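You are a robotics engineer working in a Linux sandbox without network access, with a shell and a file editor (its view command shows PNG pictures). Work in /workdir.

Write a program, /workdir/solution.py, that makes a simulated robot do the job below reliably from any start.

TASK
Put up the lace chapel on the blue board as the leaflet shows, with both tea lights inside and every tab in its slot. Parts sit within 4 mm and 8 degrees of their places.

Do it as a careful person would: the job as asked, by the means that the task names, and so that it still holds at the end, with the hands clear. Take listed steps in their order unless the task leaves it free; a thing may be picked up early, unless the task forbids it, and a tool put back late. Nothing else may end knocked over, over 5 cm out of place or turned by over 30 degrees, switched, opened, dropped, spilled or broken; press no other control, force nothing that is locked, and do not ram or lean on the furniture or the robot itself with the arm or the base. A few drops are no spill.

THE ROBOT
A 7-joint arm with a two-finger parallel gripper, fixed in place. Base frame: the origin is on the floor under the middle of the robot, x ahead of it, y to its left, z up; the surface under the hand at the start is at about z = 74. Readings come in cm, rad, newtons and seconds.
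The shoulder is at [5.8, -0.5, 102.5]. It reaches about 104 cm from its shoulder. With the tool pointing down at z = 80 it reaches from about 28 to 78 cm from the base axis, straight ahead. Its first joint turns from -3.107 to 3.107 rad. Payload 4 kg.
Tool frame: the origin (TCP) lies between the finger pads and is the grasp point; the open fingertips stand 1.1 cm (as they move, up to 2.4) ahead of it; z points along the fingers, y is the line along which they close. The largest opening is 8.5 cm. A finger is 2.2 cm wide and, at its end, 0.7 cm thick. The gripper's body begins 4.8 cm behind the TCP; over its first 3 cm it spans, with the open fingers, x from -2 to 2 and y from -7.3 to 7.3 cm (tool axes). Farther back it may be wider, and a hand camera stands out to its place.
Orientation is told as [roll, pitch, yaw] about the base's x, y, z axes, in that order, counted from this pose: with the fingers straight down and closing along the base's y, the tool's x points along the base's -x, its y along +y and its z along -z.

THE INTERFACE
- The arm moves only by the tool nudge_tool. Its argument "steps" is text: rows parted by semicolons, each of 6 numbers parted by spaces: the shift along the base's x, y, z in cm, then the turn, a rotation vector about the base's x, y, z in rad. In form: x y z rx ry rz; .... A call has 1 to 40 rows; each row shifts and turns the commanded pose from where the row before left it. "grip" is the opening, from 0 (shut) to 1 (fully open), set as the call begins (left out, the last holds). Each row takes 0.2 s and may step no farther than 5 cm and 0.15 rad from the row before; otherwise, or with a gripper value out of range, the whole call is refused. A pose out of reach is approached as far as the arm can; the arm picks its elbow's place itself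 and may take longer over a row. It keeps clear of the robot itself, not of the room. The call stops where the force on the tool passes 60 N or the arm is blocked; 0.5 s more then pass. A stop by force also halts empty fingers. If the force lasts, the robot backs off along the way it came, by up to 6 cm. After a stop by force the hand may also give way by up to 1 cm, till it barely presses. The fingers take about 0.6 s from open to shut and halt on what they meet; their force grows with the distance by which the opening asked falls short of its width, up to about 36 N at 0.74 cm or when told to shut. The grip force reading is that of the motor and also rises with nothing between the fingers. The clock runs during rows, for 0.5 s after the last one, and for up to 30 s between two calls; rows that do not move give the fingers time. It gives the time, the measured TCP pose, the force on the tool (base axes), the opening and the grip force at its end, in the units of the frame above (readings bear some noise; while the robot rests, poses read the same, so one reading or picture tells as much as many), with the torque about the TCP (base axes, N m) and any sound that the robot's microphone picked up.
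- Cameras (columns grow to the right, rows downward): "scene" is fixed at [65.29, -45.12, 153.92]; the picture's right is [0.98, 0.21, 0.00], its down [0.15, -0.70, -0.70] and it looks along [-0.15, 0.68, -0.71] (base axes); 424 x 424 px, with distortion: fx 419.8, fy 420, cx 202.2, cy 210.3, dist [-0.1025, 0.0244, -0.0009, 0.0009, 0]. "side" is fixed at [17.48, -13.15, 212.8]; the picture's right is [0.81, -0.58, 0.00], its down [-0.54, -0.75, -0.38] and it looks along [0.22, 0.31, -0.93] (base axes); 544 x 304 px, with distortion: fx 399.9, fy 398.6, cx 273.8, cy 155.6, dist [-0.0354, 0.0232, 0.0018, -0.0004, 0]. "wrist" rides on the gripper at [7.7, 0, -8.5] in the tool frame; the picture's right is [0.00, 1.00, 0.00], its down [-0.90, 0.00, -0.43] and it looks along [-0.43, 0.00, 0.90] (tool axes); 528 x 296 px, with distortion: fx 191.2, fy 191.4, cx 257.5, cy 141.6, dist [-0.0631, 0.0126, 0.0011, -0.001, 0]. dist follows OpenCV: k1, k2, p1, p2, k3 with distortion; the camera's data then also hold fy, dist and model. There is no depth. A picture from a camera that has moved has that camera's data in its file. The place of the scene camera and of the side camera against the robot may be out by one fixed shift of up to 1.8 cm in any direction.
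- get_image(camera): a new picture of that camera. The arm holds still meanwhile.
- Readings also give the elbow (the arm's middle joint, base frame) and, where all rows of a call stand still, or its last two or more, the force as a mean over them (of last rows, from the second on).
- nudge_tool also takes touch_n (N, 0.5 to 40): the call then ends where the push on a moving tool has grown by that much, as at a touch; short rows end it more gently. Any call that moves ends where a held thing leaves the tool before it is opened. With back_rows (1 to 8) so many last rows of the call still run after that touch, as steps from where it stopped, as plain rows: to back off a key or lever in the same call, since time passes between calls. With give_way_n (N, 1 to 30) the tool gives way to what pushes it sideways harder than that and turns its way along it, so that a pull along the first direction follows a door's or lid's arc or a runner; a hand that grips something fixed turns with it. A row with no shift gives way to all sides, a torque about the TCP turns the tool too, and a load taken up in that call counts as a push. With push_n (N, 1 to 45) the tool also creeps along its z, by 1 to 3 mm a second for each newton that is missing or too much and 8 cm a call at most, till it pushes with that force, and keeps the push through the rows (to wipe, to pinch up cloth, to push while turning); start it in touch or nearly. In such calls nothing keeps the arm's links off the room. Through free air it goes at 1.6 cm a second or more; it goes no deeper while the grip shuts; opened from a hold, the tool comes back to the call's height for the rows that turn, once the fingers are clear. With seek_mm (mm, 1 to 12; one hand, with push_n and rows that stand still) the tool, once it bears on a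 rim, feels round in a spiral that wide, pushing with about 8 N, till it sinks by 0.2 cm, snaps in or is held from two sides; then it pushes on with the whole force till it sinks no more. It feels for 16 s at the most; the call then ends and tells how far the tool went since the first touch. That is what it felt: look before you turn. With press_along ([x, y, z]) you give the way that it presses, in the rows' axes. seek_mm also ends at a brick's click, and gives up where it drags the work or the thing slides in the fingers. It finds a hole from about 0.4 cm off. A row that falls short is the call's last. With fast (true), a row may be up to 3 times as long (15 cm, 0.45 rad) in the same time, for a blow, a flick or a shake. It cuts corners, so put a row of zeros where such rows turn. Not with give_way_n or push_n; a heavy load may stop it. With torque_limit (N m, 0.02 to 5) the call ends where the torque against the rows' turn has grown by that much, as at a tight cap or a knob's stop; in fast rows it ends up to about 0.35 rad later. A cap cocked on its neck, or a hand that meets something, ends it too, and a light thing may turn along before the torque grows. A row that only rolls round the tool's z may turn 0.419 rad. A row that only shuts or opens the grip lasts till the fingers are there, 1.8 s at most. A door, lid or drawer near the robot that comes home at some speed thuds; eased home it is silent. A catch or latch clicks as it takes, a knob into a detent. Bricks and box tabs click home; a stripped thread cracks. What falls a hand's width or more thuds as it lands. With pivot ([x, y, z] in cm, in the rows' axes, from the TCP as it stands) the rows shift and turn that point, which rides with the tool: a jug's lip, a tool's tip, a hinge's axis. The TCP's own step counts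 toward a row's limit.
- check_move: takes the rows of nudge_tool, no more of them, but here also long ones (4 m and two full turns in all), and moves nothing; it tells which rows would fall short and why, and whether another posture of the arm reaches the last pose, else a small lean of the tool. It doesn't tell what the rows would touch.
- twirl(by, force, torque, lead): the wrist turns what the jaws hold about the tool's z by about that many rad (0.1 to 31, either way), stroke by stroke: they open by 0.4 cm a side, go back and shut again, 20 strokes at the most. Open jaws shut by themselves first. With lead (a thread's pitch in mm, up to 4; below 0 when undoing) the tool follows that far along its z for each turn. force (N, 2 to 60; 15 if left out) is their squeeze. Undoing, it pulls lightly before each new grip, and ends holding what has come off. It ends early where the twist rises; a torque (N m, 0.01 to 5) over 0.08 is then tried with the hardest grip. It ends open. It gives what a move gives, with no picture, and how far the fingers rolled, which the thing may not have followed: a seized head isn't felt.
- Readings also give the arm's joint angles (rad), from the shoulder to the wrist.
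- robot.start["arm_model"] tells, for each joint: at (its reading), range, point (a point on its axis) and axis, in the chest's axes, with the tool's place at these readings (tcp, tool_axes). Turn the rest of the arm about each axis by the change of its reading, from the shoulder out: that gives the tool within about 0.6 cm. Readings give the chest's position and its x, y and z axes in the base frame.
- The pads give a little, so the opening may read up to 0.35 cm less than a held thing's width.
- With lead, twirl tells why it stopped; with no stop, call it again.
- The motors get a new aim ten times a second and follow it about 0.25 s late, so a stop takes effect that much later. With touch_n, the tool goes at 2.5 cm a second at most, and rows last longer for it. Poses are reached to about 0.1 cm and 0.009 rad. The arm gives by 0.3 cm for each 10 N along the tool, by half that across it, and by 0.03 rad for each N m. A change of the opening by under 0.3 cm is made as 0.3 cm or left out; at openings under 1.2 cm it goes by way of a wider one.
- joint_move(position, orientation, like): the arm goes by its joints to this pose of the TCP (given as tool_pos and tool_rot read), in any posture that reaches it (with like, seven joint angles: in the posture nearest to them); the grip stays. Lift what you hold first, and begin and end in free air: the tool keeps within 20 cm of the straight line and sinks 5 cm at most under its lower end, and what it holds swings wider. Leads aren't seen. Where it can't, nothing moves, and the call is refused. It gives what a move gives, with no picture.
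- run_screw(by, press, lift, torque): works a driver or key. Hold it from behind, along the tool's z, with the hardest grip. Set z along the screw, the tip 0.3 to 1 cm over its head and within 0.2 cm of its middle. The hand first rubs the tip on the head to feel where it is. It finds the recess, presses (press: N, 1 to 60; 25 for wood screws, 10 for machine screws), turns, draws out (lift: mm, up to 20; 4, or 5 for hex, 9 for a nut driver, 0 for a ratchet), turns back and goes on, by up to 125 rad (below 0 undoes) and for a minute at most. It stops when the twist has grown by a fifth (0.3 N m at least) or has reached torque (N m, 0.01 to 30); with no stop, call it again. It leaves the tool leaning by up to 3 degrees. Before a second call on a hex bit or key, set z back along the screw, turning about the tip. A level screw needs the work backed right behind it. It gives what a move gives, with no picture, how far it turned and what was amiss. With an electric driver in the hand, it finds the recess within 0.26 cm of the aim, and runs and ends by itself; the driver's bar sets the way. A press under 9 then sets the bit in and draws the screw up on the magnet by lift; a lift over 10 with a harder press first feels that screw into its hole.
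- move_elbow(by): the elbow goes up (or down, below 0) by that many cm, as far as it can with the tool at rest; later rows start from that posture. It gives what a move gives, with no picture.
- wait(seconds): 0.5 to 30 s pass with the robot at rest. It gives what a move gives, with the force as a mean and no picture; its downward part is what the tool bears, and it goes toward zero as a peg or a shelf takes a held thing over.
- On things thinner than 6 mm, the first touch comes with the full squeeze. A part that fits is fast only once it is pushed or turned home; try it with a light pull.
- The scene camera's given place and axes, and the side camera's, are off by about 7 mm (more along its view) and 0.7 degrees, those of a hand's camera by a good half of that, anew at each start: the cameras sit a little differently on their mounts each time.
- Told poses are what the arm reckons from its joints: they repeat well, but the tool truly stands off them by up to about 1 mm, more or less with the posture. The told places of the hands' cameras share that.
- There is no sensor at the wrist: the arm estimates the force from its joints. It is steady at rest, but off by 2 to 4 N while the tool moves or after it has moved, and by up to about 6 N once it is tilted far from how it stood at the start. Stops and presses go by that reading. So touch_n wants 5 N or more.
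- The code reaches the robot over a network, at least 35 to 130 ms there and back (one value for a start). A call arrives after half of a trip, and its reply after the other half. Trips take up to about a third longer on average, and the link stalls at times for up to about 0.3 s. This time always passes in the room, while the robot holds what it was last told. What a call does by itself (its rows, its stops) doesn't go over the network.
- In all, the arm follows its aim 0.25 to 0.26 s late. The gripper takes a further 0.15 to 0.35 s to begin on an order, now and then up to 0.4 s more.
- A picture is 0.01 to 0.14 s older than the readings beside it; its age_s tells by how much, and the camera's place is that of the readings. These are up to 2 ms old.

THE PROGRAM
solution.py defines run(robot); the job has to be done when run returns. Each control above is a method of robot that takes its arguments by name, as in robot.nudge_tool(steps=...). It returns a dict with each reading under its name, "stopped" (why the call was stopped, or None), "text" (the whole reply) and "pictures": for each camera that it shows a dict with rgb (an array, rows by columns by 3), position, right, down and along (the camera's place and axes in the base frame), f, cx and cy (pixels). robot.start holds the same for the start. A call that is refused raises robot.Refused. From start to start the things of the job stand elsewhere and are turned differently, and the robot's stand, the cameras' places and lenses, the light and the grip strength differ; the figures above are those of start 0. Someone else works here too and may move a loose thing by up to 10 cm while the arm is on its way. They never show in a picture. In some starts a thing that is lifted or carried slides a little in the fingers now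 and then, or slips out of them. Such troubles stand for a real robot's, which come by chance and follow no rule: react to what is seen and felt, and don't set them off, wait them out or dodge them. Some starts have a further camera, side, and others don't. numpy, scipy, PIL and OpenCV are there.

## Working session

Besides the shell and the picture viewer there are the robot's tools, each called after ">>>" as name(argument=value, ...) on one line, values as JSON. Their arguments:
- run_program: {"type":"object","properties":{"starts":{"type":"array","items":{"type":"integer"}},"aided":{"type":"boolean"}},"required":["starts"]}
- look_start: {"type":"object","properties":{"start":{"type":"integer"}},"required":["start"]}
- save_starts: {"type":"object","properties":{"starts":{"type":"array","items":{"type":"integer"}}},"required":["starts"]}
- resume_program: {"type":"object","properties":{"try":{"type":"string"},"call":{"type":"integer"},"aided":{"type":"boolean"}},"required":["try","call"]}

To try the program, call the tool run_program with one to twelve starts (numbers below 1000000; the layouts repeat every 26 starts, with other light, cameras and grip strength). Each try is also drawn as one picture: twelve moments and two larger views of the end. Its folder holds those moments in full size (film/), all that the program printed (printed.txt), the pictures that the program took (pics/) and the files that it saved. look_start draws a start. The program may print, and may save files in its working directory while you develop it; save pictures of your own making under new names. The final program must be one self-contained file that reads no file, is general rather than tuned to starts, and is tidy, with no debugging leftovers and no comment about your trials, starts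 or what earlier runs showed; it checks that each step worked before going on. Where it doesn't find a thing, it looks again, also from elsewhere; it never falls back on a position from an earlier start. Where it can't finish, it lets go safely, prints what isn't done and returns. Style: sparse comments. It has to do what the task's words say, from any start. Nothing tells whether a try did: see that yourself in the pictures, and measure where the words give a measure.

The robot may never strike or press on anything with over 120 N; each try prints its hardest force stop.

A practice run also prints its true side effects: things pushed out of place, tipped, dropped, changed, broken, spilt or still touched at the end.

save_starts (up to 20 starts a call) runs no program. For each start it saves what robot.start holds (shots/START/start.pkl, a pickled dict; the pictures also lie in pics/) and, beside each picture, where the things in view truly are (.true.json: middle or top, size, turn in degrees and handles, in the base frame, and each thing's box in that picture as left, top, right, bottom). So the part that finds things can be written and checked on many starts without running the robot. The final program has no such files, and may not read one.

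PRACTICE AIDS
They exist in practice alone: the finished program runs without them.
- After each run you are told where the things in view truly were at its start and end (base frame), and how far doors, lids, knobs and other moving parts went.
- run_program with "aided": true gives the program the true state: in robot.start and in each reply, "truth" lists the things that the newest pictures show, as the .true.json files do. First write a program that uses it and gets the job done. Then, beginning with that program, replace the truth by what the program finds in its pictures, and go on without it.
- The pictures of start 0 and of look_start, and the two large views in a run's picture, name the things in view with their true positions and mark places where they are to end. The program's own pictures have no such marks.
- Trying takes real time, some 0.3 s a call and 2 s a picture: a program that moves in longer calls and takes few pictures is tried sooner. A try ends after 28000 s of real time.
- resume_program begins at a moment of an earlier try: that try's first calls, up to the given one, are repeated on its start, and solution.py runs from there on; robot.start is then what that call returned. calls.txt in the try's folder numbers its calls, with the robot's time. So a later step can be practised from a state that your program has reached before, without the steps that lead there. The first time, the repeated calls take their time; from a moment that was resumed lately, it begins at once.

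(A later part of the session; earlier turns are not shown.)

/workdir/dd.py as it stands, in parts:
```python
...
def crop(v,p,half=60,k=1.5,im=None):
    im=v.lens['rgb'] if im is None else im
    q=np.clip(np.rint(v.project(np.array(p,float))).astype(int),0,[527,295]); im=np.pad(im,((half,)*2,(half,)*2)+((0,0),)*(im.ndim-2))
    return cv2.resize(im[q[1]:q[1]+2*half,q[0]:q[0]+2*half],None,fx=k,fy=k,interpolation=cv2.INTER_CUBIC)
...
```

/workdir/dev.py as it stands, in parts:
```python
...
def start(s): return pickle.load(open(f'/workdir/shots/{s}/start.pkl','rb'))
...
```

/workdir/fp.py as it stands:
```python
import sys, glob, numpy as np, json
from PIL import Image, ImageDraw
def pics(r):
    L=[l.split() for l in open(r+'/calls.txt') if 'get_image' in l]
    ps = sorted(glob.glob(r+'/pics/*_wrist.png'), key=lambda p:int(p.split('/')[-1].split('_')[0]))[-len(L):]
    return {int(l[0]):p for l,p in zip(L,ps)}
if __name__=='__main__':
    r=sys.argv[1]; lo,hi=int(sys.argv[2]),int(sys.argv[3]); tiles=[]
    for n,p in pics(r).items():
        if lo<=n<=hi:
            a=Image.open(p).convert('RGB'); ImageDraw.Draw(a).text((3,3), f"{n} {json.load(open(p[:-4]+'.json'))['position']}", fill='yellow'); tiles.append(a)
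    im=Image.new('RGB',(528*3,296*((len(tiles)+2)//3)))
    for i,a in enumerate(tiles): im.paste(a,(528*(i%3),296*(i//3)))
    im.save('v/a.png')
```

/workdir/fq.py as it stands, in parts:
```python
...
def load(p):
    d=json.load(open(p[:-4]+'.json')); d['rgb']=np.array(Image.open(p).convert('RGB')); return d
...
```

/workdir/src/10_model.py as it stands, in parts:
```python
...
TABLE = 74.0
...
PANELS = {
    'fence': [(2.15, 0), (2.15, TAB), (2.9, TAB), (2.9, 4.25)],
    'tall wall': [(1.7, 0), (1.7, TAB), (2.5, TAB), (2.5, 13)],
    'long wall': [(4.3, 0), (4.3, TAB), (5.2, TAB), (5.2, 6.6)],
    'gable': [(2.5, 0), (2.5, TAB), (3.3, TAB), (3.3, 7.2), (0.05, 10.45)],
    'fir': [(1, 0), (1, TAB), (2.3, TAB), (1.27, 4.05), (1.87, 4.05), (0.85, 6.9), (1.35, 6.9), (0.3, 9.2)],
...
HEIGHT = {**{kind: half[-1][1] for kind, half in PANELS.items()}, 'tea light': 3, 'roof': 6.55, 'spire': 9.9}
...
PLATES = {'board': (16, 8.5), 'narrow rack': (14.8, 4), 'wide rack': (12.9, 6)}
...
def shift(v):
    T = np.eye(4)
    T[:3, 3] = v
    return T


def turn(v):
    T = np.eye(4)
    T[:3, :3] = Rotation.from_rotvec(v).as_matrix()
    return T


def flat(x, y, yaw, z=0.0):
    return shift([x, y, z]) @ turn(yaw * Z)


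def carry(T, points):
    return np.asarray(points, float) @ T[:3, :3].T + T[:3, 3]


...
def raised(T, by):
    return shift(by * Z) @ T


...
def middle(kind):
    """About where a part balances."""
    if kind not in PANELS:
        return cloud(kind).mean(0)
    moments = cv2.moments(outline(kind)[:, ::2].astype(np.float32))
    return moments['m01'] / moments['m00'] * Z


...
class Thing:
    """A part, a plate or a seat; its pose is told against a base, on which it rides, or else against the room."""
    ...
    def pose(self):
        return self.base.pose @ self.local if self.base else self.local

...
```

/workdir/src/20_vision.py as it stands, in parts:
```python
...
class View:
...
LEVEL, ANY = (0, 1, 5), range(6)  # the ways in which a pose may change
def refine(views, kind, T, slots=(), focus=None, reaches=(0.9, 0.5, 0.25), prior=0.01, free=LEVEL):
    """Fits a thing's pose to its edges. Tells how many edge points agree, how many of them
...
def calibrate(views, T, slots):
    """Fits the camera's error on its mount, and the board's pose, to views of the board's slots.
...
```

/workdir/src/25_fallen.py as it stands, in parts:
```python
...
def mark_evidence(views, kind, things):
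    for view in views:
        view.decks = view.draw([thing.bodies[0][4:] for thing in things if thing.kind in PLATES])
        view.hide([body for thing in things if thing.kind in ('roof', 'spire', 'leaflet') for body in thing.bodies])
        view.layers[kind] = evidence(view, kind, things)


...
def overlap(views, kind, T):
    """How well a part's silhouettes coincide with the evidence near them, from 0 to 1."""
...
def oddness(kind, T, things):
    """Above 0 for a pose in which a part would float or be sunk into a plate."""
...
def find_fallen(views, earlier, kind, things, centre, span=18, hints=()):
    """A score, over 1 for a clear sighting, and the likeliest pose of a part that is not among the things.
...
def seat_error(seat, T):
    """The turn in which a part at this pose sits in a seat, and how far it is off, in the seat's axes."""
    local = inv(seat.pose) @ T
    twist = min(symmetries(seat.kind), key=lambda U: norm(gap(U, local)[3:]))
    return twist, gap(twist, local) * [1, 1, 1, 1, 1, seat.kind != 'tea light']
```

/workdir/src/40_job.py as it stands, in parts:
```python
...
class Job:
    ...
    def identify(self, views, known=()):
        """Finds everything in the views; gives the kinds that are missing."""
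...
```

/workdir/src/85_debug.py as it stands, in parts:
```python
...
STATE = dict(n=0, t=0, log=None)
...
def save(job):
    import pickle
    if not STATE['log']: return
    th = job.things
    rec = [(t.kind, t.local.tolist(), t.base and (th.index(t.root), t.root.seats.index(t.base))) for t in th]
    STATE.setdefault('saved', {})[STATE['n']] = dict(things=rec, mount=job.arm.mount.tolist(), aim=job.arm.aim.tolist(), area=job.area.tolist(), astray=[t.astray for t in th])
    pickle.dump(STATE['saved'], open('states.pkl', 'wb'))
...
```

View /workdir/v/b.png

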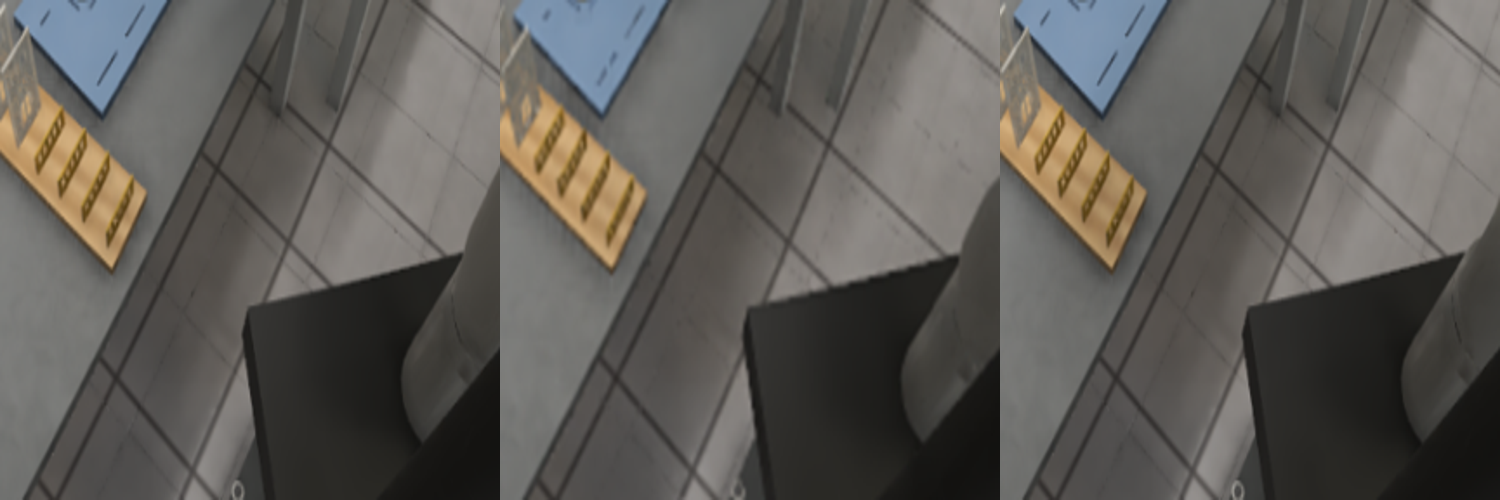

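View /workdir/v/a.png

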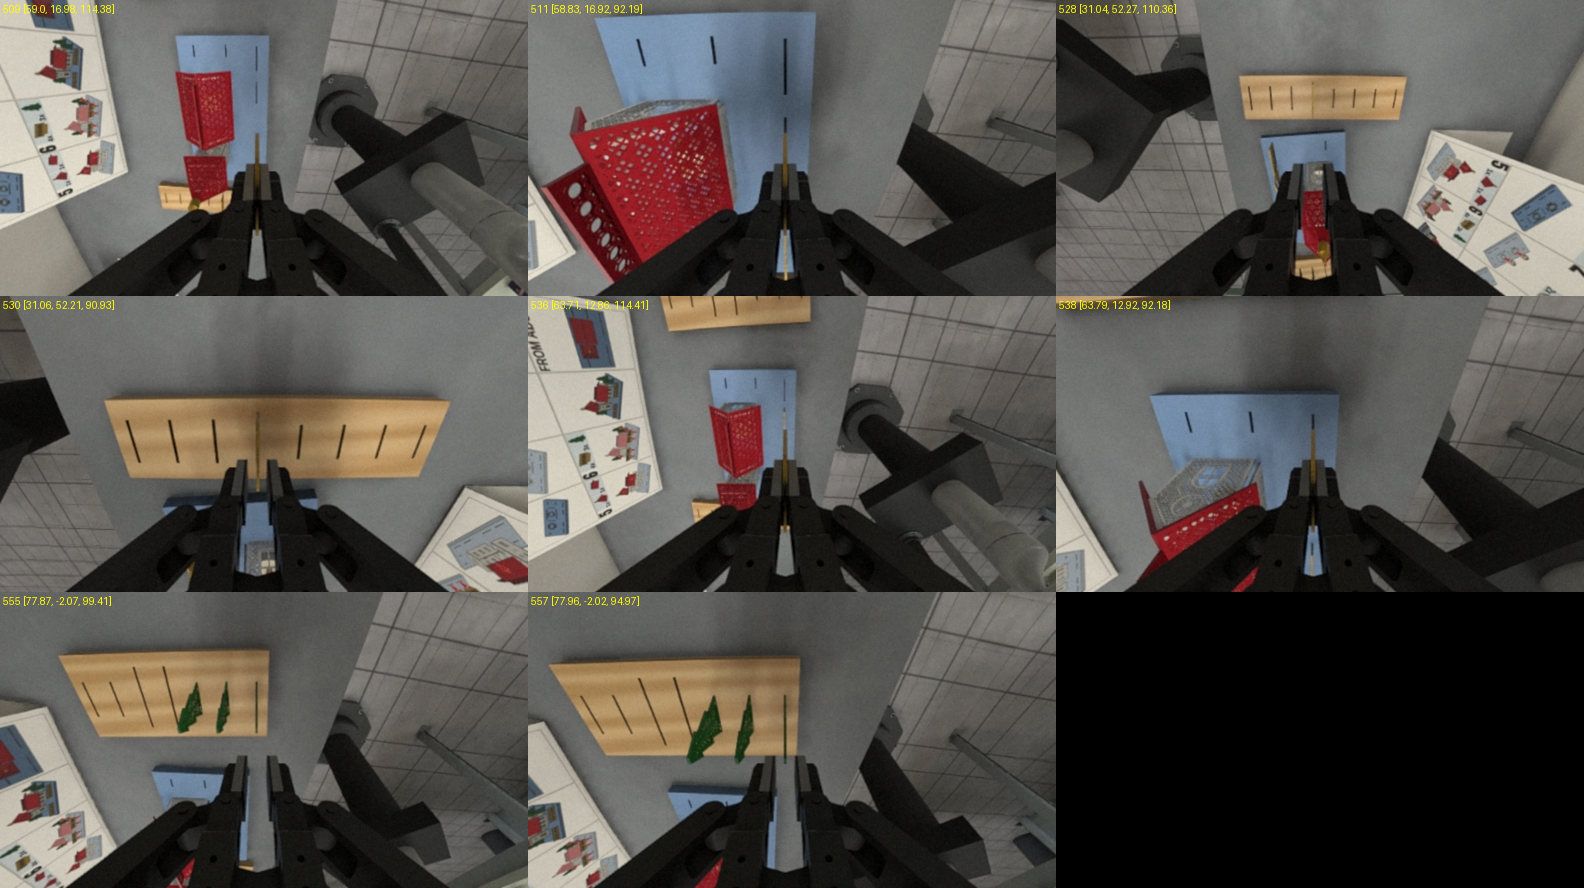

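>>> run_program(starts=[562,563,564])

```text
start 562: the program ran to its end; ended at 1522 s after 949 calls; force stops 0; side effects: none; picture: runs/044_start562/film.png
truly, at the start (base frame, cm): blue slotted board middle [46.3, -14.9, 75.1], turned 161.0 degrees; lace fence middle [31.9, 4.0, 76.8], turned -90.0 degrees; lace fence middle [35.7, 4.0, 76.8], turned -90.0 degrees; lace fence middle [39.5, 4.0, 76.8], turned -90.0 degrees; lace fence middle [43.3, 4.0, 76.8], turned -90.0 degrees; tall lace wall middle [47.2, 4.0, 81.1], turned -90.0 degrees; tall lace wall middle [51.0, 4.0, 81.1], turned -90.0 degrees; tall lace wall middle [54.8, 4.0, 81.1], turned -90.0 degrees; tall lace wall middle [58.6, 4.0, 81.1], turned -90.0 degrees; lace fir middle [40.4, -45.1, 79.2], turned -110.0 degrees; lace fir middle [43.9, -46.4, 79.2], turned -110.0 degrees; lace fir middle [47.5, -47.7, 79.2], turned -110.0 degrees; long lace wall middle [51.0, -49.0, 77.9], turned -110.0 degrees; long lace wall middle [54.6, -50.3, 77.9], turned -110.0 degrees; lace gable middle [58.2, -51.7, 79.9], turned -110.0 degrees; lace gable middle [61.7, -53.0, 79.9], turned -110.0 degrees
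truly, at the end (base frame, cm): blue slotted board middle [46.0, -14.8, 75.1], turned 162.0 degrees; lace fence middle [53.2, -10.6, 76.8], turned 161.0 degrees; lace fence middle [59.3, -12.7, 76.8], turned 162.0 degrees; lace fence middle [36.6, -5.1, 76.8], turned 162.0 degrees; lace fence middle [42.6, -7.1, 76.8], turned 162.0 degrees; tall lace wall middle [49.0, -18.8, 81.1], turned 72.0 degrees; tall lace wall middle [52.3, -17.0, 81.2], turned 162.0 degrees; tall lace wall middle [54.1, -20.3, 81.1], turned 72.0 degrees; tall lace wall middle [50.8, -22.1, 81.1], turned 162.0 degrees; lace fir middle [57.3, -23.3, 79.2], turned 162.0 degrees; lace fir middle [33.4, -10.1, 79.2], turned -18.0 degrees; lace fir middle [31.5, -15.8, 79.2], turned -18.0 degrees; long lace wall middle [40.3, -19.6, 77.9], turned -18.0 degrees; long lace wall middle [42.5, -12.8, 77.9], turned -18.0 degrees; lace gable middle [36.2, -14.5, 79.9], turned 72.0 degrees; lace gable middle [46.7, -18.0, 79.9], turned 72.0 degrees
The chapel is up.

start 563: the program ran to its end; ended at 1030 s after 736 calls; force stops 0; side effects: none; picture: runs/044_start563/film.png
truly, at the start (base frame, cm): blue slotted board middle [52.6, 32.6, 75.1], turned -45.0 degrees; lace fence middle [25.2, 36.6, 76.8], turned -42.0 degrees; lace fence middle [27.7, 39.4, 76.8], turned -42.0 degrees; lace fence middle [30.3, 42.3, 76.8], turned -42.0 degrees; lace fence middle [32.8, 45.1, 76.8], turned -42.0 degrees; tall lace wall middle [35.4, 48.0, 81.1], turned -42.0 degrees; tall lace wall middle [37.9, 50.9, 81.1], turned -42.0 degrees; tall lace wall middle [40.4, 53.7, 81.1], turned -42.0 degrees; tall lace wall middle [43.0, 56.6, 81.1], turned -42.0 degrees; lace fir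 middle [65.9, 1.7, 79.2], turned -37.0 degrees; lace fir middle [68.2, 4.7, 79.2], turned -37.0 degrees; lace fir middle [70.5, 7.8, 79.2], turned -37.0 degrees; long lace wall middle [72.8, 10.8, 77.9], turned -37.0 degrees; long lace wall middle [75.1, 13.8, 77.9], turned -37.0 degrees; lace gable middle [77.3, 16.9, 79.9], turned -37.0 degrees; lace gable middle [79.6, 19.9, 79.9], turned -37.0 degrees
truly, at the end (base frame, cm): blue slotted board middle [52.4, 32.6, 75.1], turned -46.0 degrees; lace fence middle [44.0, 32.2, 76.8], turned 134.0 degrees; lace fence middle [39.5, 36.8, 76.8], turned -46.0 degrees; lace fence middle [51.8, 24.3, 76.8], turned 134.0 degrees; lace fence middle [56.4, 19.7, 76.8], turned 134.0 degrees; tall lace wall middle [47.6, 37.5, 81.1], turned 135.0 degrees; tall lace wall middle [47.7, 41.3, 81.1], turned -135.0 degrees; tall lace wall middle [51.5, 41.3, 81.1], turned 134.0 degrees; tall lace wall middle [51.5, 37.4, 81.1], turned -136.0 degrees; lace fir middle [46.2, 45.3, 79.2], turned 134.0 degrees; lace fir middle [61.4, 22.7, 79.2], turned -45.0 degrees; lace fir middle [65.6, 26.9, 79.2], turned -45.0 degrees; long lace wall middle [54.5, 29.2, 77.9], turned -45.0 degrees; long lace wall middle [59.7, 34.2, 77.9], turned -45.0 degrees; lace gable middle [60.9, 27.8, 79.9], turned 45.0 degrees; lace gable middle [53.2, 35.6, 79.9], turned 44.0 degrees
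The chapel is up.

start 564: the program ran to its end; ended at 922 s after 619 calls; force stops 0; side effects: none; picture: runs/044_start564/film.png
truly, at the start (base frame, cm): blue slotted board middle [52.7, 30.1, 75.1], turned -40.0 degrees; lace fence middle [28.8, 39.0, 76.8], turned -44.0 degrees; lace fence middle [31.4, 41.7, 76.8], turned -44.0 degrees; lace fence middle [34.1, 44.4, 76.8], turned -44.0 degrees; lace fence middle [36.7, 47.1, 76.8], turned -44.0 degrees; tall lace wall middle [39.5, 49.9, 81.1], turned -44.0 degrees; tall lace wall middle [42.1, 52.7, 81.1], turned -44.0 degrees; tall lace wall middle [44.8, 55.4, 81.1], turned -44.0 degrees; tall lace wall middle [47.4, 58.1, 81.1], turned -44.0 degrees; lace fir middle [70.1, 3.8, 79.2], turned -37.0 degrees; lace fir middle [72.4, 6.8, 79.2], turned -37.0 degrees; lace fir middle [74.6, 9.9, 79.2], turned -37.0 degrees; long lace wall middle [76.9, 12.9, 77.9], turned -37.0 degrees; long lace wall middle [79.2, 16.0, 77.9], turned -37.0 degrees; lace gable middle [81.5, 19.0, 79.9], turned -37.0 degrees; lace gable middle [83.8, 22.1, 79.9], turned -37.0 degrees
truly, at the end (base frame, cm): blue slotted board middle [52.7, 30.1, 75.1], turned -40.0 degrees; lace fence middle [44.4, 28.9, 76.8], turned 140.0 degrees; lace fence middle [39.5, 33.1, 76.8], turned -40.0 degrees; lace fence middle [52.9, 21.8, 76.8], turned 140.0 degrees; lace fence middle [57.9, 17.6, 76.8], turned 140.0 degrees; tall lace wall middle [47.1, 38.3, 81.1], turned -130.0 degrees; tall lace wall middle [51.3, 34.8, 81.1], turned -130.0 degrees; tall lace wall middle [51.0, 38.6, 81.1], turned 140.0 degrees; tall lace wall middle [47.5, 34.6, 81.1], turned -40.0 degrees; lace fir middle [66.5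, 25.7, 79.2], turned -40.0 degrees; lace fir middle [62.6, 21.1, 79.2], turned -40.0 degrees; long lace wall middle [55.2, 26.9, 77.9], turned 140.0 degrees; long lace wall middle [59.8, 32.5, 77.9], turned -40.0 degrees; lace gable middle [53.2, 33.2, 79.9], turned 50.0 degrees; lace gable middle [61.7, 26.2, 79.9], turned 50.0 degrees; lace roof middle [57.4, 29.8, 83.8], turned -40.0 degrees
The chapel is up.
```

```bash
cd /workdir && python3 fin.py >/dev/null; python3 rs.py 'runs/044_*' 2>/dev/null | cut -c1-170 | head -90 || true; cat rs.py | head -12
```

```text
import sys,glob,re,numpy as np
# compact story of mishaps
for d in sorted(glob.glob('runs/'+sys.argv[1])):
    print('#',d[5:]); out=[]; lo,hi=(int(sys.argv[2]),int(sys.argv[3])) if len(sys.argv)>2 else (0,1e9); odd=False
    def flush():
        global out,odd
        if odd: print(' '.join(out))
        out=[]; odd=False
    tries=0
    for l in open(d+'/log.txt'):
        try: n=int(l[:4])
        except ValueError: continue
```

```bash
cd /workdir && python3 rs.py '044_*' | cut -c1-420 | head -40; grep -n "" src/40_job.py | sed -n '/def insert/,/def set_down/p'; sed -n 1,25p src/30_arm.py
```

```text
# 044_start562
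345 roof: !355 part left tool! [376 ro 1.90 0° z-0.0]
600 fir: !609 part left tool! [631 fi 1.78 106° z2.6] R35:pinch2>deck g2.0 [676 fi 1.56 90° z1.9] R16:scoop>rack g0.24 t4 [751 fi 1.40 0° z0.6]
751 fir: !760 part left tool! [780 fi 1.84 90° z0.1] R34:pinch2>deck g2.0 [826 fi 1.48 91° z1.9] R16:scoop>rack g0.24 t1 [872 fi 1.37 0° z0.6]
872 fir: t5
# 044_start563
51 tea light: [94 te 1.92 0° z1.7]
418 roof: [457 ro 1.87 0° z6.3] R1:face>board g0.25 [498 ro 1.76 0° z6.4]
# 044_start564
48 tea light: !53 tea light was moved!
53 tea light: [95 te 1.96 0° z1.7]
363 roof: !374 part left tool! [393 ro 1.88 0° z-0.0]
620:    def insert(self, seat, twist):
621:        """Puts the held panel's tab into a slot, feeling round for it if need be; tells whether it surely went home."""
622:        arm, plate = self.arm, seat.base
623:
624:        def tool(along=0.0, across=0.0, height=0.0):
625:            return seat.pose @ shift([along, across, height]) @ twist @ inv(self.hold)
626:
627:        foot, spots, felt = (self.hold @ inv(twist))[:3, 3], offsets(self.grip), []
628:        aside, slid = 0.35 + abs(np.array(spots)[:, 1]).max(), 0
629:        self.descend(self.reach(plate, inv(plate.pose) @ tool(0, 0, TAB), 5), 4)
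630:        self.sight(plate, [arm.look()], seat.local[:3, 3])
631:        arm.follow([tool(0, 0, TAB + 4)])
632:        left = self.lower(tool(), foot, TAB + 0.45, 0.35)
633:        trace('TRY', seat.kind, 0, 0, 'left %.2f' % left)
634:        while left > 0.7:
635:            if not spots:
636:                raise Trouble(f'the {seat.kind} does not go into its slot')
637:            if len(felt) % 6 == 0:
638:                # The deck beside the slot tells how far the panel has slid in the fingers.
639:                arm.follow([raised(arm.aim, TAB + 0.7)], pace=0.5, free=False)
640:                self.sight(plate, [arm.look()], seat.local[:3, 3])
641:                arm.follow([tool(0, aside, left + TAB + 0.4)])
642:                excess = arm.press(tool(0, aside, TAB), foot, 1.0)
643:                trace('SLID %.2f' % excess)
644:                self.hold, slid = inv(tool(0, 0, excess)) @ seat.pose @ twist, slid + excess
645:            along, across = spots.pop(0)
646:            arm.follow([raised(arm.aim, tool(0, 0, TAB + 0.3)[2, 3] - arm.aim[2, 3])], pace=0.5, free=False)
647:            arm.follow([tool(along, across, TAB + 0.45)], free=False)
648:            left = arm.press(tool(along, across), foot)
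649:            felt.append((left, across))
650:            trace('TRY', seat.kind, round(along, 2), round(across, 2), 'left %.2f' % left)
651:            if len(felt) == 5 and slid > 0.2:
652:                # A panel that slides may also turn, which takes its tab along the slot.
653:                spots = [(side * far, min(felt)[1]) for far in np.arange(0.2, 0.9, 0.12) for side in (1, -1)] + spots
654:        return left < 0.25 or not felt
655:
656:    def set_down(self, place, twist):


# ---------------------------------------------------------------- moving

class Arm:
    def __init__(self, robot):
        self.robot, self.mount, self.least_opening = robot, np.eye(4), 0
        self.take(robot.start)
        self.aim = self.pose

    def take(self, reply):
        self.pose = shift(reply['tool_pos']) @ turn(Rotation.from_euler('xyz', reply['tool_rot']).as_rotvec()) @ DOWN
        self.force, self.opening = np.array(reply['force'], float), reply['grip_width']
        self.angles = np.array(reply['joint angles'])

    def look(self):
        return View(self.robot.get_image(camera='wrist')['pictures']['wrist'], self.opening, self.mount)

    def unwind(self, T):
        """Goes to a pose by the joints, so that the elbow ends up."""
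        orientation = Rotation.from_matrix((T @ DOWN)[:3, :3]).as_euler('xyz')
        self.take(self.robot.joint_move(position=T[:3, 3].tolist(), orientation=orientation.tolist(),
                                        like=np.insert(joints(T)[0], 2, 0).tolist()))
        self.aim = self.pose
```

```bash
cd /workdir && rm -f v/a.png; python3 - <<'E'
from fp import *
P=pics('keep/043/043_start564'); ns=[n for n in P if 436<=n<=482]; print(ns)
im=Image.new('RGB',(1600,224*((len(ns)+3)//4)))
for i,n in enumerate(ns):
    a=Image.open(P[n]).convert('RGB').crop((64,0,464,224)); ImageDraw.Draw(a).text((3,3),str(n),fill='yellow'); im.paste(a,(400*(i%4),224*(i//4)))
im.save('v/a.png')
E
```

```text
[442, 445, 447, 458, 460, 462, 464, 466, 468, 470, 472, 474, 476, 482]
```

View /workdir/v/a.png

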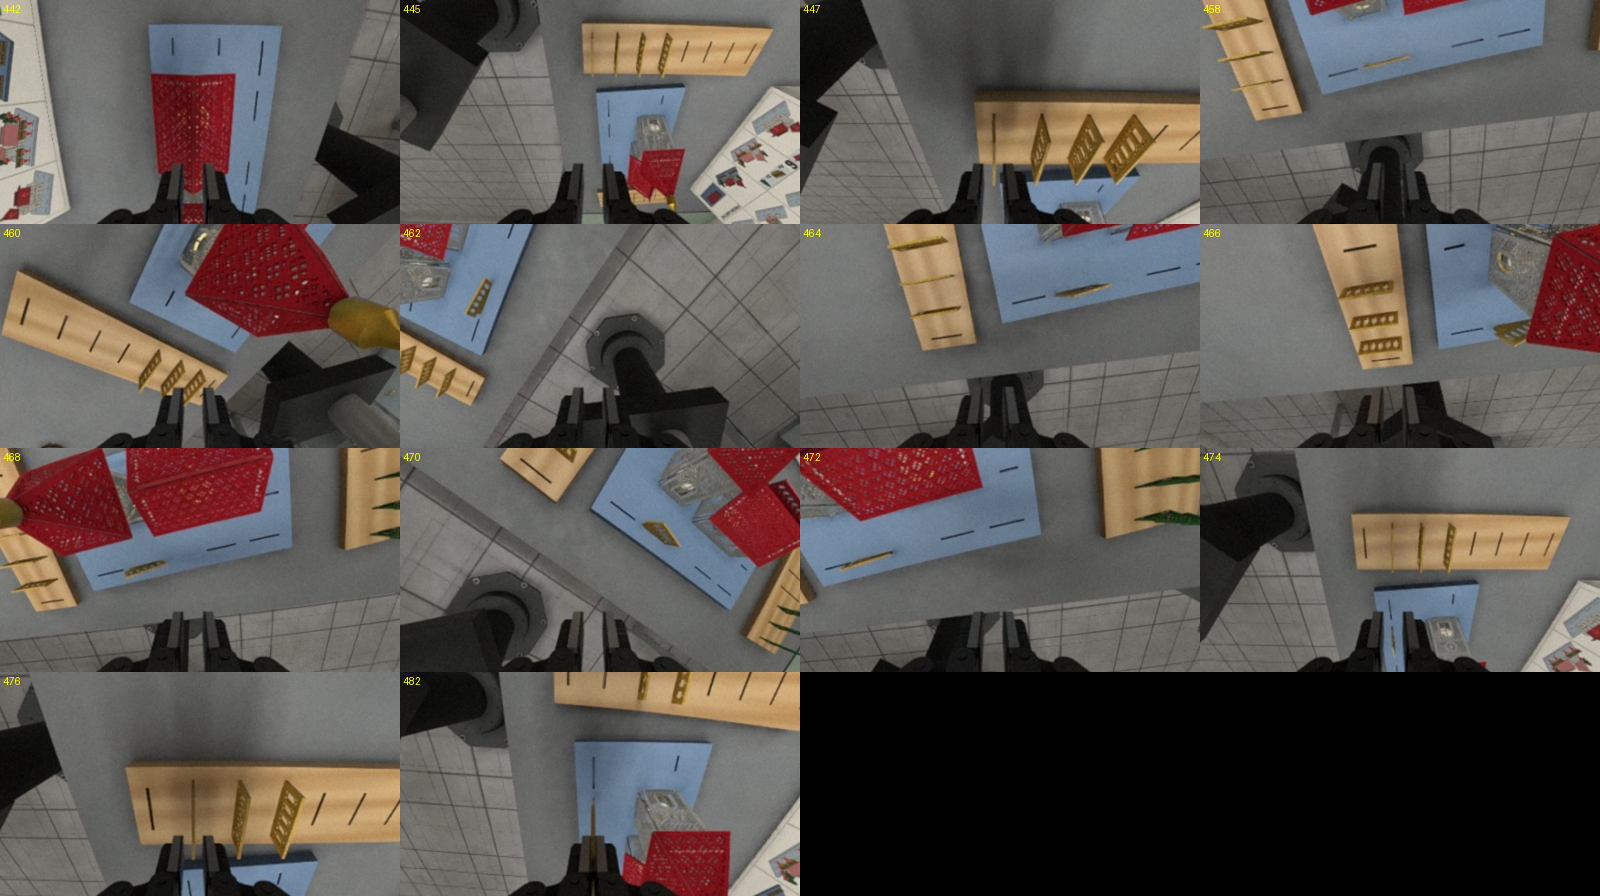

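```bash
cd /workdir && cat > r564.py <<'E'
from lib import *
from fp import pics
from fq import load
P_=pics('keep/043/043_start564'); ps=list(P_.values())
B=Thing('board',flat(52.7,30.1,np.radians(-40),TABLE)); slots=[s for s in B.seats if s.kind in PANELS]
share,mount,B.local=calibrate([View(load(q),0,np.eye(4)) for q in ps[6:14]],B.pose,slots)
first=[View(load(q),0,mount) for q in ps[:6]]
job=Job.__new__(Job); job.held=None; job.identify(first,[B])
for kind in HEIGHT: mark_evidence(first,kind,job.things)
th=[t for t in job.things if t.kind in PLATES or t.kind in('leaflet','fir')]
fences=[t for t in job.things if t.kind=='fence'][1:]
th+=fences+[Thing(s.kind,np.eye(4),s) for s in B.seats if s.kind not in('fence','fir')]
views=[View(load(P_[n]),1.3,mount) for n in range(458,473,2)]
seat=[s for s in B.seats if s.kind=='fence'][1]
if __name__=='__main__':
    STATE['echo']=1
    t=time.time(); score,T=find_fallen(views,first,'fence',th,carry(seat.pose,middle('fence')),18,[raised(seat.pose,1.2)])
    print(score,seat_error(seat,T)[1],time.time()-t)
    for tilt in (-.4,-.2,0,.2,.4):
        T0=seat.pose@shift([0,0,2.15*abs(np.sin(tilt))])@turn(tilt*Y)
        T,c,_,sh=refine(views,'fence',T0,reaches=(0.8,0.5,0.3,0.2,0.15),prior=0.3,free=ANY)
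        print(tilt,seat_error(seat,T)[1],c,round(sh,2),round(overlap(views,'fence',T),2),oddness('fence',T,th))
E
python3 r564.py; sed -n '/^def seat_error/,$p' src/25_fallen.py
rm -f v/a.png; python3 - <<'E'
from PIL import Image
import glob, numpy as np
from fp import *
f=sorted(glob.glob('keep/043/043_start563/film/*.png'))
ims=[Image.open(f[i]).convert('RGB').crop((120,0,520,300)).resize((528,396),Image.BICUBIC) for i in (0,2,7)]
im=Image.new('RGB',(3*528,396+296*2))
for i,a in enumerate(ims): im.paste(a,(528*i,0))
P=pics('keep/043/043_start563')
for i,n in enumerate([n for n in P if 72<n][:6]):
    a=Image.open(P[n]).convert('RGB'); ImageDraw.Draw(a).text((3,3),str(n),fill='yellow'); im.paste(a,(528*(i%3),396+296*(i//3)))
im.save('v/a.png')
E
```

```text
   fit 1.28 93 0.51 [44.4 29.  75.4] [ 0.01 -0.02  1.  ] old 0.00
   fit 0.89 68 0.45 [45.8 28.  77.3] [-0.8   0.6   0.06] old 0.00
   fit 0.90 50 0.29 [42.4 30.6 76.8] [ 0.72 -0.61  0.32] old 0.00
   fit 1.18 83 0.45 [42.8 30.4 76.1] [ 0.59 -0.51  0.62] old 0.00
   fit 0.98 61 0.36 [45.4 28.1 77.9] [-0.69  0.58 -0.44] old 0.00
   fit 1.08 67 0.46 [42.3 30.7 77.8] [ 0.78 -0.61 -0.14] old 0.00
   fit 1.33 97 0.55 [44.3 29.2 75.3] [ 0.06 -0.07  1.  ] old 0.00
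   fit 0.99 60 0.35 [46.  27.7 77.3] [-0.76  0.64 -0.11] old 0.00
   fit 1.16 80 0.38 [44.4 29.  79.8] [-0.03  0.01 -1.  ] old 0.00
   fit 1.06 66 0.43 [42.3 30.7 77.7] [ 0.78 -0.61 -0.15] old 0.00
   fit 1.56 100 0.55 [44.4 29.  74.8] [-0.02 -0.01  1.  ] old 0.00
   fit 0.21 3 0.03 [45.4 27.5 75.9] [-0.74  0.67 -0.01] old 0.00
   fit 0.22 7 0.04 [42.6 29.7 76. ] [ 0.8  -0.6   0.04] old 0.00
   fit 0.01 2 0.08 [46.8 50.8 75.9] [-1.  0. -0.] old 0.00
   fit 0.22 8 0.05 [42.6 29.6 76. ] [ 0.78 -0.62  0.02] old 0.00
   fit 0.27 12 0.04 [42.7 26.4 76.5] [0.52 0.85 0.11] old 0.00
   fit 0.21 7 0.04 [46.  27.1 76.2] [-0.82  0.58 -0.05] old 0.00
   fit 0.25 9 0.05 [45.3 30.  76.1] [-0.64 -0.75  0.13] old 0.00
1.555179909567972 [ 0.08  -0.042  0.249 -0.018  0.011  0.017] 9.009605884552002
-0.4 [ 0.904 -0.018  0.844 -0.001 -0.33   0.007] 128 0.64 0.83 0.0
-0.2 [ 0.532 -0.038  0.793 -0.007 -0.224  0.007] 108 0.58 0.81 0.0
0 [ 0.08  -0.042  0.249 -0.018  0.011  0.017] 100 0.55 0.75 0.0
0.2 [-0.121 -0.036  0.46  -0.009  0.113  0.017] 89 0.5 0.75 0.0
0.4 [-0.263 -0.041  0.696 -0.008  0.187  0.013] 95 0.55 0.75 0.0
def seat_error(seat, T):
    """The turn in which a part at this pose sits in a seat, and how far it is off, in the seat's axes."""
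    local = inv(seat.pose) @ T
    twist = min(symmetries(seat.kind), key=lambda U: norm(gap(U, local)[3:]))
    return twist, gap(twist, local) * [1, 1, 1, 1, 1, seat.kind != 'tea light']
```

View /workdir/v/a.png

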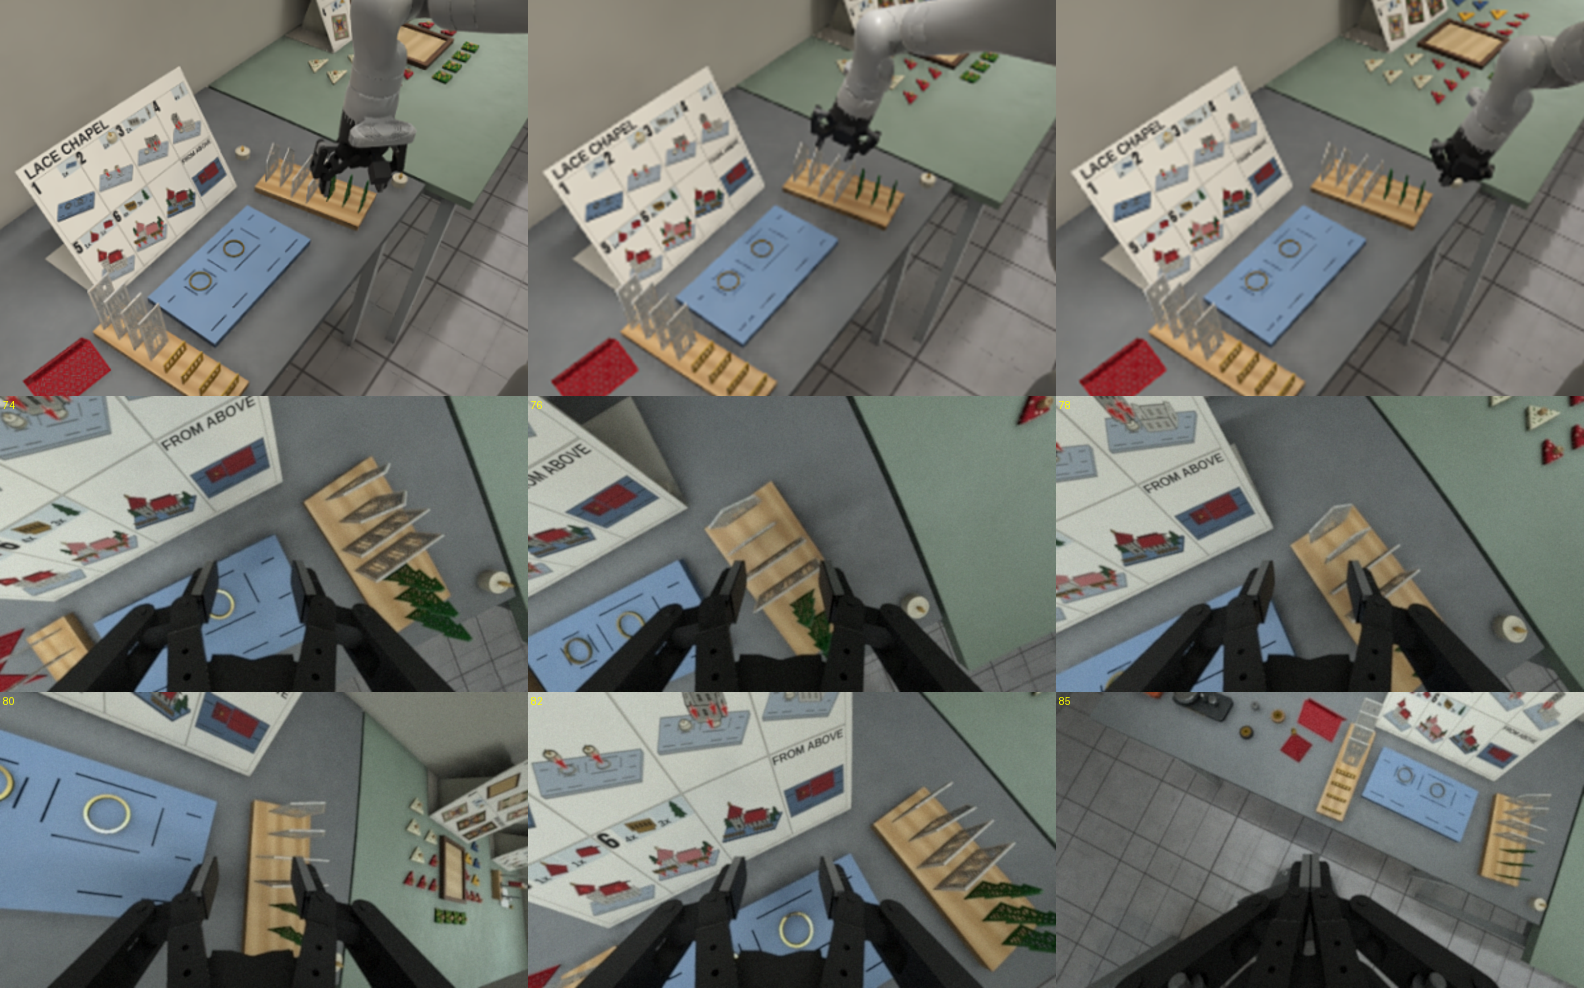

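```bash
cd /workdir && cat > solution.py <<'E'
def run(robot):
    print(robot.start['text'][:700])
    for i in range(4):
        robot.get_image(camera='scene'); robot.get_image(camera='wrist')
    print(robot.wait(seconds=2)['text'][:500])
    robot.get_image(camera='scene'); robot.get_image(camera='wrist')
E
```

```text
(no output)
```

>>> resume_program(try="043_start563", call=63)

```text
start 563: the program ran to its end; ended at 139 s after 11 calls; force stops 0; side effects: none; picture: runs/045_start563/film.png
truly, at the start (base frame, cm): blue slotted board middle [52.6, 32.6, 75.1], turned -45.0 degrees; lace fence middle [25.2, 36.6, 76.8], turned -42.0 degrees; lace fence middle [27.7, 39.4, 76.8], turned -42.0 degrees; lace fence middle [30.3, 42.3, 76.8], turned -42.0 degrees; lace fence middle [32.8, 45.1, 76.8], turned -42.0 degrees; tall lace wall middle [35.4, 48.0, 81.1], turned -42.0 degrees; tall lace wall middle [37.9, 50.9, 81.1], turned -42.0 degrees; tall lace wall middle [40.4, 53.7, 81.1], turned -42.0 degrees; tall lace wall middle [43.0, 56.6, 81.1], turned -42.0 degrees; lace fir middle [65.9, 1.7, 79.2], turned -37.0 degrees; lace fir middle [68.2, 4.7, 79.2], turned -37.0 degrees; lace fir middle [70.5, 7.8, 79.2], turned -37.0 degrees; long lace wall middle [72.8, 10.8, 77.9], turned -37.0 degrees; long lace wall middle [75.1, 13.8, 77.9], turned -37.0 degrees; lace gable middle [77.3, 16.9, 79.9], turned -37.0 degrees; lace gable middle [79.6, 19.9, 79.9], turned -37.0 degrees
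truly, at the end (base frame, cm): blue slotted board middle [52.6, 32.6, 75.1], turned -45.0 degrees; lace fence middle [25.2, 36.6, 76.8], turned -42.0 degrees; lace fence middle [27.7, 39.4, 76.8], turned -42.0 degrees; lace fence middle [30.3, 42.3, 76.8], turned -42.0 degrees; lace fence middle [32.8, 45.1, 76.8], turned -42.0 degrees; tall lace wall middle [35.4, 48.0, 81.1], turned -42.0 degrees; tall lace wall middle [37.9, 50.9, 81.1], turned -42.0 degrees; tall lace wall middle [40.4, 53.7, 81.1], turned -42.0 degrees; tall lace wall middle [43.0, 56.6, 81.1], turned -42.0 degrees; lace fir middle [65.9, 1.7, 79.2], turned -37.0 degrees; lace fir middle [68.2, 4.7, 79.2], turned -37.0 degrees; lace fir middle [70.5, 7.8, 79.2], turned -37.0 degrees; long lace wall middle [72.8, 10.8, 77.9], turned -37.0 degrees; long lace wall middle [75.1, 13.8, 77.9], turned -37.0 degrees; lace gable middle [77.3, 16.9, 79.9], turned -37.0 degrees; lace gable middle [79.6, 19.9, 79.9], turned -37.0 degrees
time_s: 135.8
tool_pos: [80.3, 24.67, 85.23]
tool_rot: [0.257, -0.204, -0.771]
force: [-0.1, -4.4, -2.1]
moment: [0.54, -0.11, -0.09]
grip_width: 3.15
finger_force: 0.0
joint angles: [0.271, 1.133, -0.274, 0.654, 0.361, 1.065, 1.92]
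elbow: [42.8, 9.6, 120.5]
joints allow a turn about the tool's z of: [5.411, -1.222]
chest position: [0.01, -0.0, 102.48]
chest axes: [[1.0, 0.0, -0.0001], [0.0, 1.0, 0.0], [0.0001, 0.0, 1.0]]
stopped in row 10: the held thing left the tool; the commanded pose is now the measured one
time_s: 138.8
tool_pos: [80.26, 24.66, 85.28]
tool_rot: [0.255, -0.204, -0.771]
force: [-0.8, -3.9, -2.3]
mean force: [-0.87, -3.92, -2.34]
moment: [0.49, -0.24, -0.02]
grip_width: 3.15
finger_force: 0.1
joint angles: [0.271, 1.133, -0.274, 0.651, 0.36, 1.07, 1.922]
elbow: [42.8, 9.6, 120.5]
chest position: [0.0, -0.0, 102.48]
chest axes: [[1.0, 0.0, 0.0], [0.0, 1.0, 0.0], [0.0, 0.0, 1.0]]
```

```bash
cd /workdir && python3 fin.py >/dev/null; rm -f v/a.png; python3 - <<'E'
from PIL import Image
import glob
f=sorted(glob.glob('runs/045_start563/pics/*.png'))[-10:]; print([x[-13:] for x in f])
im=Image.new('RGB',(1600,320+180))
for i in range(5):
    a=Image.open(f[2*i]).convert('RGB'); w,h=a.size
    im.paste(a.crop((int(w*.2),int(h*.1),int(w*.7),int(h*.6))).resize((320,320),Image.BICUBIC),(320*i,0))
    im.paste(Image.open(f[2*i+1]).convert('RGB').resize((320,180)),(320*i,320))
im.save('v/a.png')
E
```

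```text
['082_scene.png', '083_wrist.png', '084_scene.png', '085_wrist.png', '086_scene.png', '087_wrist.png', '088_scene.png', '089_wrist.png', '091_scene.png', '092_wrist.png']
```

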